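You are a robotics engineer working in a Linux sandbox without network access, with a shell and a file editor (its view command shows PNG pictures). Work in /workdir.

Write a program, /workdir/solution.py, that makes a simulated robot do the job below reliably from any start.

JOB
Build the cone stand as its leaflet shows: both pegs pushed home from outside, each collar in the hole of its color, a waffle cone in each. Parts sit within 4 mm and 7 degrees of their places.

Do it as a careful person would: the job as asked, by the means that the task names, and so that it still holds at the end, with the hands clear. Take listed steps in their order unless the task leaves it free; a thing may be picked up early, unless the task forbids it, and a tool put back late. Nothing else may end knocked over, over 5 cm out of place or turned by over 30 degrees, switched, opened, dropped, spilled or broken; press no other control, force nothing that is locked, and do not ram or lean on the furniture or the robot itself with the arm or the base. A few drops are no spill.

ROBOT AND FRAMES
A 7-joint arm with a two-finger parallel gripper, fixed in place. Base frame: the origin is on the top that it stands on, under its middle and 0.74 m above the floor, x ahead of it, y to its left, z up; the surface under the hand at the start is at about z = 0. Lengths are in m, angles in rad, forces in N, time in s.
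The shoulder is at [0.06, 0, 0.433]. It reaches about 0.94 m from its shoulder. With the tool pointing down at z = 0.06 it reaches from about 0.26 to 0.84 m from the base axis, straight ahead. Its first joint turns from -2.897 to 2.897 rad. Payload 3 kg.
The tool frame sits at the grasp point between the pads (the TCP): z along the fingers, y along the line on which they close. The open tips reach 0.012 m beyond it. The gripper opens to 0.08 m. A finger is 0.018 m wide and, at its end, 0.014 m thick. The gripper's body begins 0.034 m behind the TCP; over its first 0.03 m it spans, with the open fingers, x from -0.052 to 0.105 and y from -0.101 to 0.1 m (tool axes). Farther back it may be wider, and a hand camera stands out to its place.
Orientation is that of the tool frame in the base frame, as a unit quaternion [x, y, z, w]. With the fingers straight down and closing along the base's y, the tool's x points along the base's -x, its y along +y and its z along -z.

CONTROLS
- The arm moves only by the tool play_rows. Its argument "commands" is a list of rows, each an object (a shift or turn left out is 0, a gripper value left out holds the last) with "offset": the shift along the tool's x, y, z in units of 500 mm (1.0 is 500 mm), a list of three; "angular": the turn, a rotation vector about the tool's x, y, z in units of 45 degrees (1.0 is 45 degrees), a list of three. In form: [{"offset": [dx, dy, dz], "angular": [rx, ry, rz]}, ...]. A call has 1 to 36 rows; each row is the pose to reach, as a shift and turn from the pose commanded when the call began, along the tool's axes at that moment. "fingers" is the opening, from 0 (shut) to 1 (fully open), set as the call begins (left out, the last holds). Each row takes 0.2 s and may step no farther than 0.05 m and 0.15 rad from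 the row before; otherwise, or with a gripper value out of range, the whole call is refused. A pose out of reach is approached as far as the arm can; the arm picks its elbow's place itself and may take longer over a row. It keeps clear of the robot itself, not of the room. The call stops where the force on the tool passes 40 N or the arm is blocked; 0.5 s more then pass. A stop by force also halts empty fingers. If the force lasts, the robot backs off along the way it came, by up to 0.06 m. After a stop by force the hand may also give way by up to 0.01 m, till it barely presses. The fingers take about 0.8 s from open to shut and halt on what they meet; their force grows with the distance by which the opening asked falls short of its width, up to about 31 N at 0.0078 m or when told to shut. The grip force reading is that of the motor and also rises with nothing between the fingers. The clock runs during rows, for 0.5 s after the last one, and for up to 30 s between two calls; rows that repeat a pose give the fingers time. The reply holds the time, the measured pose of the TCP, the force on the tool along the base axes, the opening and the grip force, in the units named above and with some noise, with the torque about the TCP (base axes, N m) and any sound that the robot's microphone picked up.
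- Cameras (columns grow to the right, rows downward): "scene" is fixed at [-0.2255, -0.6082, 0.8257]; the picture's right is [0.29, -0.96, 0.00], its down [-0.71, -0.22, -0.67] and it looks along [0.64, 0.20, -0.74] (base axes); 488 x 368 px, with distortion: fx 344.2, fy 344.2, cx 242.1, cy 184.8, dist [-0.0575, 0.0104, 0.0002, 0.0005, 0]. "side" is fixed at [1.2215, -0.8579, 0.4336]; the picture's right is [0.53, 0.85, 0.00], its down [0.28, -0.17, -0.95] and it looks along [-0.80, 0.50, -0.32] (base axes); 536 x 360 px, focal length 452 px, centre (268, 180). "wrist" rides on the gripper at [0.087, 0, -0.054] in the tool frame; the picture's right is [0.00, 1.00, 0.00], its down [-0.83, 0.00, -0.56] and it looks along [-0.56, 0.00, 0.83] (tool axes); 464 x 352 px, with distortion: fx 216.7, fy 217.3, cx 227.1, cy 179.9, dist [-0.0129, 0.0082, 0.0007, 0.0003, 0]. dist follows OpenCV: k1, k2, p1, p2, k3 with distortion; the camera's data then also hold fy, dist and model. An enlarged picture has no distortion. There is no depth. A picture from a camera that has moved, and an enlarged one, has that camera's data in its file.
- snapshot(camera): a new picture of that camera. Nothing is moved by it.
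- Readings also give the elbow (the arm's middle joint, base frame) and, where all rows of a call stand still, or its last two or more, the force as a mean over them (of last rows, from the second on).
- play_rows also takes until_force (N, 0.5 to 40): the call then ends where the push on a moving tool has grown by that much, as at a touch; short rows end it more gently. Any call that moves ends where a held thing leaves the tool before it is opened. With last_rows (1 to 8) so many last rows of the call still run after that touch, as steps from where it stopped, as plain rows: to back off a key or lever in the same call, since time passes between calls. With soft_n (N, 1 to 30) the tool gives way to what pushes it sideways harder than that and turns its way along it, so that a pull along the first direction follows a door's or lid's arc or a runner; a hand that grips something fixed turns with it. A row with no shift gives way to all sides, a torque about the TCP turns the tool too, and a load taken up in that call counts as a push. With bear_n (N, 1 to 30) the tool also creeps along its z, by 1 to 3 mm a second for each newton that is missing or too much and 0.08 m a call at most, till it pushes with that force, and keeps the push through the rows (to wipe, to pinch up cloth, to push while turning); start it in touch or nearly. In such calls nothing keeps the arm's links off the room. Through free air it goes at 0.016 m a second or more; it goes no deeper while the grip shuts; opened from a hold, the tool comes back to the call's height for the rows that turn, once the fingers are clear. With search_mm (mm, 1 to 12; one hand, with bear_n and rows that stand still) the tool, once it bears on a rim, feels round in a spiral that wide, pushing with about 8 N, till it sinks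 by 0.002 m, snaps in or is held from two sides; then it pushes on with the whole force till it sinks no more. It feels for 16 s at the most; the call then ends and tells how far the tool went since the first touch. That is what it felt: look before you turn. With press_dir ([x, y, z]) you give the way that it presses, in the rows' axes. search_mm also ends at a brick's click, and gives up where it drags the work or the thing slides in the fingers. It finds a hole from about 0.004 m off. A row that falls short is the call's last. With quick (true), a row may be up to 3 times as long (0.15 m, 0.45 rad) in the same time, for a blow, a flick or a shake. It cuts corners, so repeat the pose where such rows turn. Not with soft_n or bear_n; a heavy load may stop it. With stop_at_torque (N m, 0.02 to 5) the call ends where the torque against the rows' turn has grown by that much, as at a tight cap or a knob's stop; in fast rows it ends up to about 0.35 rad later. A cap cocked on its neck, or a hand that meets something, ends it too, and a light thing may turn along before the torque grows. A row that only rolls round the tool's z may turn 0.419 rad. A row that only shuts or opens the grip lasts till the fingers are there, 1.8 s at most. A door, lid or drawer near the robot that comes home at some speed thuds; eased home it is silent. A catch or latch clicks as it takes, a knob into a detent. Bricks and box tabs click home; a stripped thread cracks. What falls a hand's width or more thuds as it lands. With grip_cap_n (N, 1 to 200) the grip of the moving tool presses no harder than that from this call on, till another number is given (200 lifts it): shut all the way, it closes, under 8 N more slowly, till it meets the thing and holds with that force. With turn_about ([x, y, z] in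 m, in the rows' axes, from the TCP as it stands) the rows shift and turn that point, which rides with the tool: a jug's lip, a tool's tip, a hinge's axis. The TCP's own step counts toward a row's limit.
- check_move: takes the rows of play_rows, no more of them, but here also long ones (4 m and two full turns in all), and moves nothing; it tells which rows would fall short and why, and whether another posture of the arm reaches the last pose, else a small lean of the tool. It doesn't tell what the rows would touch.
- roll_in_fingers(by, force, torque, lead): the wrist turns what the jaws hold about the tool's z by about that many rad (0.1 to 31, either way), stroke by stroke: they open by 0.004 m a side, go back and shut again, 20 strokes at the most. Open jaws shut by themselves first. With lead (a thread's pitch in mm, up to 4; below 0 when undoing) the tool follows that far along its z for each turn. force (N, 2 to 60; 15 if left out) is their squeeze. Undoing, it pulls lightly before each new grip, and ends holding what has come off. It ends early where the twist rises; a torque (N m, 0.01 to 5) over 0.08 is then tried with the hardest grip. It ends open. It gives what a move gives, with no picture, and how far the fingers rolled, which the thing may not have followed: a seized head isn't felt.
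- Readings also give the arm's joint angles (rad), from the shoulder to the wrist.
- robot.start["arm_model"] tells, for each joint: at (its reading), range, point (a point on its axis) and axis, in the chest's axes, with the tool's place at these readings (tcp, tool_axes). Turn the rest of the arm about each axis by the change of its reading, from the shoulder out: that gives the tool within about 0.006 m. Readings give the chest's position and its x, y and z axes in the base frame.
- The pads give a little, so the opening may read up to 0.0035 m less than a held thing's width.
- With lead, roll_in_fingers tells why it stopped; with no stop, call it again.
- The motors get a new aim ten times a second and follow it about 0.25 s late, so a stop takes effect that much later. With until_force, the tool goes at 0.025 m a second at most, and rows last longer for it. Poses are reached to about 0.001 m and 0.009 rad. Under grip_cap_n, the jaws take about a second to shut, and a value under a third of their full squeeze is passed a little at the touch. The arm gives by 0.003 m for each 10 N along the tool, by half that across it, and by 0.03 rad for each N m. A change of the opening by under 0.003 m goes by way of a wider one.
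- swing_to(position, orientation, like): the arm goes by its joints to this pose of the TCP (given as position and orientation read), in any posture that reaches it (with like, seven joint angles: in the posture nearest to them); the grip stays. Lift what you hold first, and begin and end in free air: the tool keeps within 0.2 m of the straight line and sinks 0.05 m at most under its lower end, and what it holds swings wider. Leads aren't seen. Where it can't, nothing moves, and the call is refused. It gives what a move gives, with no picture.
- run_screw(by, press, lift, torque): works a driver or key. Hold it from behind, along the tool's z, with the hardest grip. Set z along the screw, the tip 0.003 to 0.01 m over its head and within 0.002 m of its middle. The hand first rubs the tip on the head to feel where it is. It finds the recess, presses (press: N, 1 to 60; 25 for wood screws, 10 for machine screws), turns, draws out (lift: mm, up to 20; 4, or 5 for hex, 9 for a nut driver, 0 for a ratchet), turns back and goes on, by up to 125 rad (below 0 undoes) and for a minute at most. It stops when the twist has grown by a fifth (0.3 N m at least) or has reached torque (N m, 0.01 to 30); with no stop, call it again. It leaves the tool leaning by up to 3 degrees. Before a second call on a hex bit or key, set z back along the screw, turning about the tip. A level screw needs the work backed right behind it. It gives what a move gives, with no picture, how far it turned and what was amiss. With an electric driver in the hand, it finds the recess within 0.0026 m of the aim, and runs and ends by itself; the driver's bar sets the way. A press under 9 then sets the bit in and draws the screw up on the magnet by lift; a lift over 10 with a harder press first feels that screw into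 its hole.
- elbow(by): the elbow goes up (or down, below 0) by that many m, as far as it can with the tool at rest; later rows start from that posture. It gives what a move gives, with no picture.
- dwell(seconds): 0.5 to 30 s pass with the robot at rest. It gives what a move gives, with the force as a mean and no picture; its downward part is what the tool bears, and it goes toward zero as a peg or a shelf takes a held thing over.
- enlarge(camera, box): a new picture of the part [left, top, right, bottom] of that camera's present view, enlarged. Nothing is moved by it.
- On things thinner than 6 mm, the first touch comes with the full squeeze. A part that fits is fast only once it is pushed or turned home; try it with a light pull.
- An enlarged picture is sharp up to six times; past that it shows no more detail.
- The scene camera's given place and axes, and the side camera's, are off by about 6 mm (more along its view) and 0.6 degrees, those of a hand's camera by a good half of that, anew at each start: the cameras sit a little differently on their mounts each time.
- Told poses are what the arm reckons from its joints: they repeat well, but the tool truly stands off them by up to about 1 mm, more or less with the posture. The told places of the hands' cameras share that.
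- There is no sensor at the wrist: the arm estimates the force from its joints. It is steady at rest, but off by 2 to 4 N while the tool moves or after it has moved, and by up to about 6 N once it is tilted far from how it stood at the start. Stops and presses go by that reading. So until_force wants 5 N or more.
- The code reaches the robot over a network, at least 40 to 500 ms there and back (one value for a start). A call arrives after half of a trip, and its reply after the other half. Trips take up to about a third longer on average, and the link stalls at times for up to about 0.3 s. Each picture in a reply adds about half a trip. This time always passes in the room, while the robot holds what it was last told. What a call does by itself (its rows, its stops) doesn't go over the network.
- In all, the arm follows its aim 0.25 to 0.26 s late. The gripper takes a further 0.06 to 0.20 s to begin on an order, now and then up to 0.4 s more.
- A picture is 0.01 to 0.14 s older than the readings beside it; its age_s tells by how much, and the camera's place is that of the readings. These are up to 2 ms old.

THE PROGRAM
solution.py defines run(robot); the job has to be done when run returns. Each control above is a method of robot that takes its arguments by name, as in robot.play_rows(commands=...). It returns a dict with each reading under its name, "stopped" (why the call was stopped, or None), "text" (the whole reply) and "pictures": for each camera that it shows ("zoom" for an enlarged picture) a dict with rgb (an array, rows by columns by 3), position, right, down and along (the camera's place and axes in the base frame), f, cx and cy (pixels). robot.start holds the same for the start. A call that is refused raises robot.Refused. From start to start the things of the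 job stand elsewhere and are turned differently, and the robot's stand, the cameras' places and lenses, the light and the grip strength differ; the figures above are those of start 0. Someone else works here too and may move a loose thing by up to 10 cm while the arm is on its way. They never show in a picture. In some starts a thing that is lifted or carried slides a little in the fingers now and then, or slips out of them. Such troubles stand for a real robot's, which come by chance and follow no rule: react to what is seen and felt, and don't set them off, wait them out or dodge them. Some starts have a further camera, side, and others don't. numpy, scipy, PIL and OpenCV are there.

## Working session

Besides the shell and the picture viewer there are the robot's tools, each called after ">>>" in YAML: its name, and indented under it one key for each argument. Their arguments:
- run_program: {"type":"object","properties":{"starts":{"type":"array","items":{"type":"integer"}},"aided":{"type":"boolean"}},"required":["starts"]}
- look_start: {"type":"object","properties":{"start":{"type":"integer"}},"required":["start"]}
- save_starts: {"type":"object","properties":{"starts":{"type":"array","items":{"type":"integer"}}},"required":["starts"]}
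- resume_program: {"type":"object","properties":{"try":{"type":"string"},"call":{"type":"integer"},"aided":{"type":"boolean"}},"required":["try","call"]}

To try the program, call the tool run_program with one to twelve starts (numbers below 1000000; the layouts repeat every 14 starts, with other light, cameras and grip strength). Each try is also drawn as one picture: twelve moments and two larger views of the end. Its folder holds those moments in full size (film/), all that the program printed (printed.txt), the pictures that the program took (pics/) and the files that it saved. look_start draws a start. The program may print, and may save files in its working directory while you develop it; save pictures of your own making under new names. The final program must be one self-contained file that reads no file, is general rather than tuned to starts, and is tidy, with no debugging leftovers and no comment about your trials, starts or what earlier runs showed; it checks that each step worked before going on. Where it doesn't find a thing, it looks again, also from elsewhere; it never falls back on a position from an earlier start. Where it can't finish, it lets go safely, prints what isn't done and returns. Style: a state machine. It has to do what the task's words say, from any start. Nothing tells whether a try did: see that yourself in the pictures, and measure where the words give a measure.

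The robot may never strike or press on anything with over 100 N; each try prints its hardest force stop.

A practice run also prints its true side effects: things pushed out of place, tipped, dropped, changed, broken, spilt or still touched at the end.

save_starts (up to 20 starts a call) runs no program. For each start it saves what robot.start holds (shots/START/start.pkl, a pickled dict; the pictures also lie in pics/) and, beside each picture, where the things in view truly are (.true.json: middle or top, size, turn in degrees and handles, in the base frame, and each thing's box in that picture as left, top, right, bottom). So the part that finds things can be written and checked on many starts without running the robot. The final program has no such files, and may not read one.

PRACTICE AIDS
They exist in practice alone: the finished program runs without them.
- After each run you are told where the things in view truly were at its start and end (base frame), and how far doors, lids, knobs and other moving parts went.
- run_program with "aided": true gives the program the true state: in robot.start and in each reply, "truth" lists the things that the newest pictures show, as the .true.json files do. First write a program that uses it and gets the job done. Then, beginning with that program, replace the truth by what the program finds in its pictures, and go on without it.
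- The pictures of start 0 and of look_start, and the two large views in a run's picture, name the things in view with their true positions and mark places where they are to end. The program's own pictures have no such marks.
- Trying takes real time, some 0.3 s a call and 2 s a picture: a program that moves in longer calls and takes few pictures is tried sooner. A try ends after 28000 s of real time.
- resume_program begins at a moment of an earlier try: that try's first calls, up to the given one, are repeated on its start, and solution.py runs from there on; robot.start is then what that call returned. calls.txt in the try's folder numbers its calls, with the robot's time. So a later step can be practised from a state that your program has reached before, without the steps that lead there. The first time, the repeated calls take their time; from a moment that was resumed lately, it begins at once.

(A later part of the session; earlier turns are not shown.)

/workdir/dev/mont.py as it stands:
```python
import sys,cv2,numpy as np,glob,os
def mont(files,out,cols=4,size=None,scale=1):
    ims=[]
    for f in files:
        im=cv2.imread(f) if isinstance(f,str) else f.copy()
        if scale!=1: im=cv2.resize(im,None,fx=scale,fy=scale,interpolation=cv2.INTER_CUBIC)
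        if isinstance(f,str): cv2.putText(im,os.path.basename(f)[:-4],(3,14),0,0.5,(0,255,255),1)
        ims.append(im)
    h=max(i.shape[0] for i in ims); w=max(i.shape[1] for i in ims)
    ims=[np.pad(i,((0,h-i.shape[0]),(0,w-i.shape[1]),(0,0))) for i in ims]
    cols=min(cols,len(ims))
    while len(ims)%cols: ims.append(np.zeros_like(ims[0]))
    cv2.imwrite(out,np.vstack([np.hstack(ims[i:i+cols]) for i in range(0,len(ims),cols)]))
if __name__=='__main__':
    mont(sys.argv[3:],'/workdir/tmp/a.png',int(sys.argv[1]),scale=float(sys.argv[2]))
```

View /workdir/tmp/a.png

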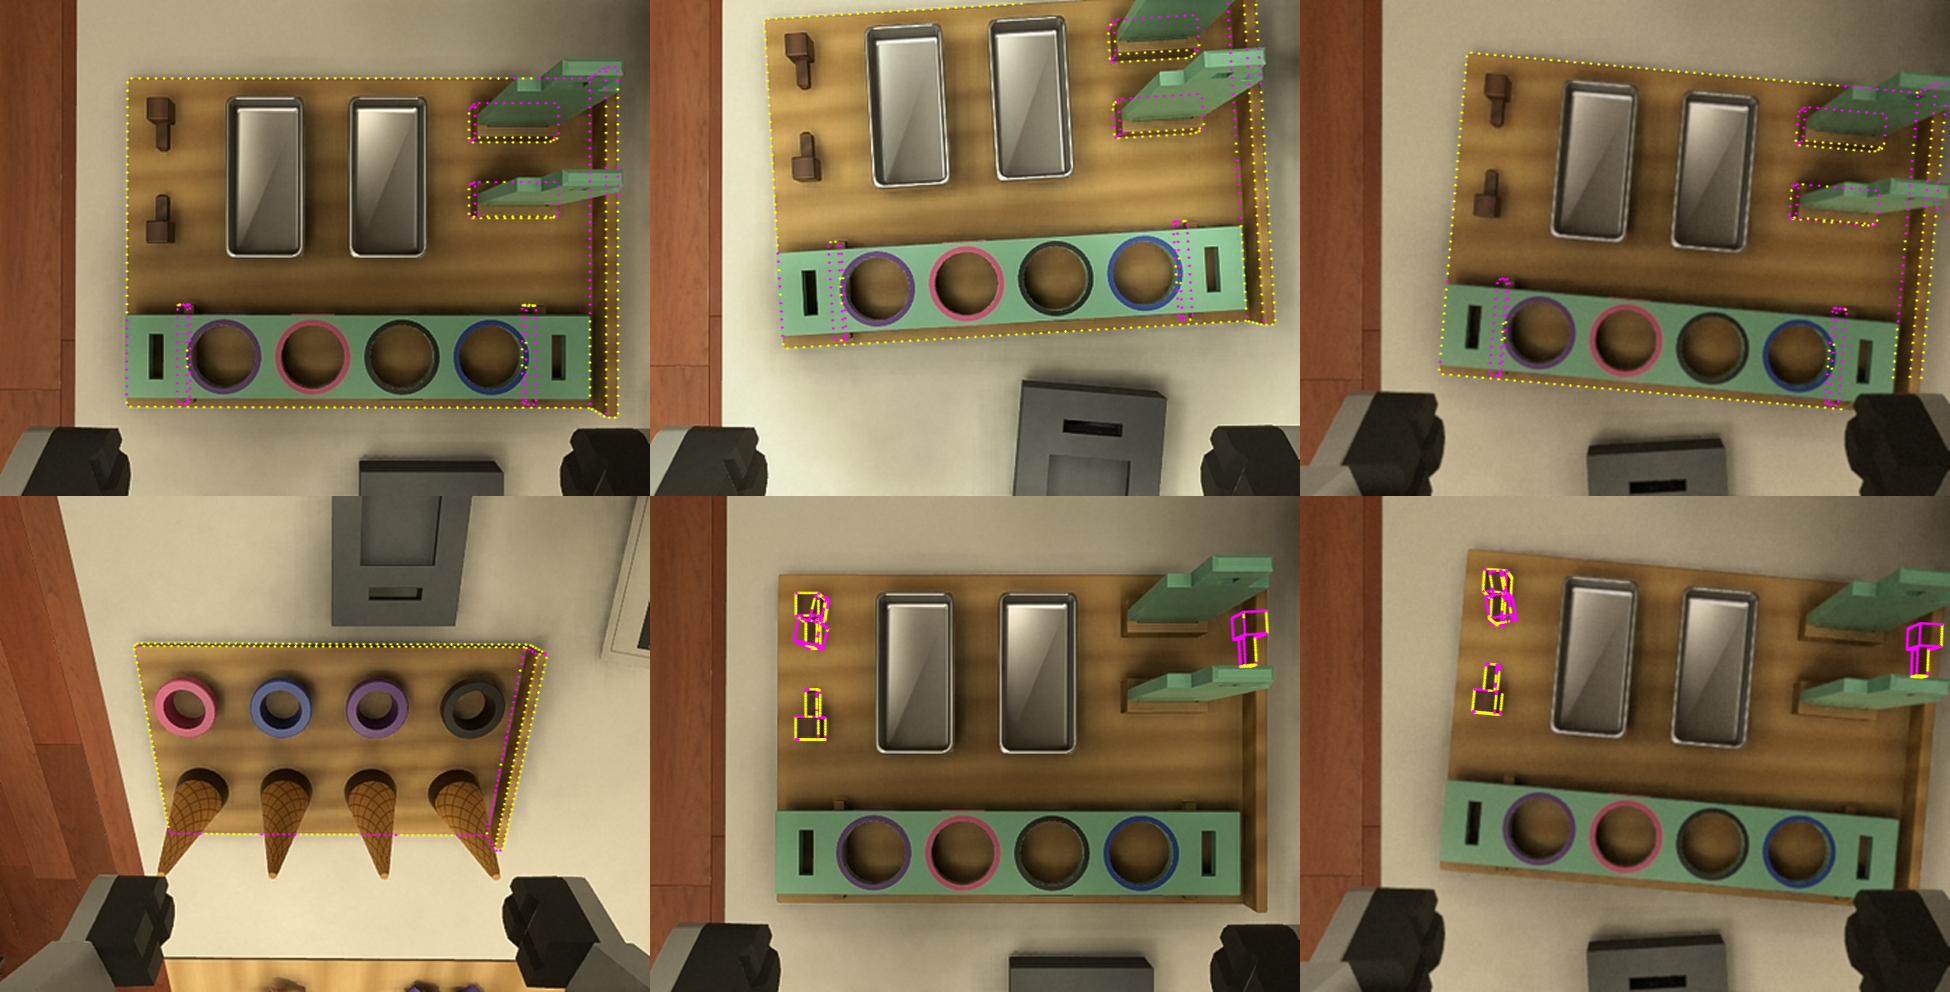

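```bash
cd /workdir; ls runs/013_start0 runs/013_start0/film runs/011_start0/film; python3 - <<'E'
import cv2,glob,sys
sys.path.insert(0,'dev')
from mont import mont
fs=sorted(glob.glob('runs/011_start0/film/*'))
ims=[cv2.imread(f) for f in fs]; print([i.shape for i in ims])
ims=[ims[k] for k in (1,4,7,10)]+[cv2.imread('shots/%d/pics/000_%s.png'%(s,c)) for s,c in ((3,'scene'),(5,'scene'))]
mont([cv2.resize(i,(640,480),interpolation=cv2.INTER_CUBIC) for i in ims],'tmp/a.png',3)
E
```

```text
runs/011_start0/film:
00_0s.png
01_8s.png
02_21s.png
03_41s.png
04_52s.png
05_62s.png
06_76s.png
07_88s.png
08_100s.png
09_116s.png
10_133s.png
11_136s.png

runs/013_start0:
calls.txt
film
film.png
log.pkl
pics
printed.txt
solution.py

runs/013_start0/film:
00_0s.png
01_2s.png
02_2s.png
03_9s.png
04_15s.png
05_18s.png
06_18s.png
07_22s.png
08_27s.png
09_36s.png
10_36s.png
11_37s.png
[(400, 640, 3), (400, 640, 3), (400, 640, 3), (400, 640, 3), (400, 640, 3), (400, 640, 3), (400, 640, 3), (400, 640, 3), (400, 640, 3), (400, 640, 3), (400, 640, 3), (400, 640, 3)]
```

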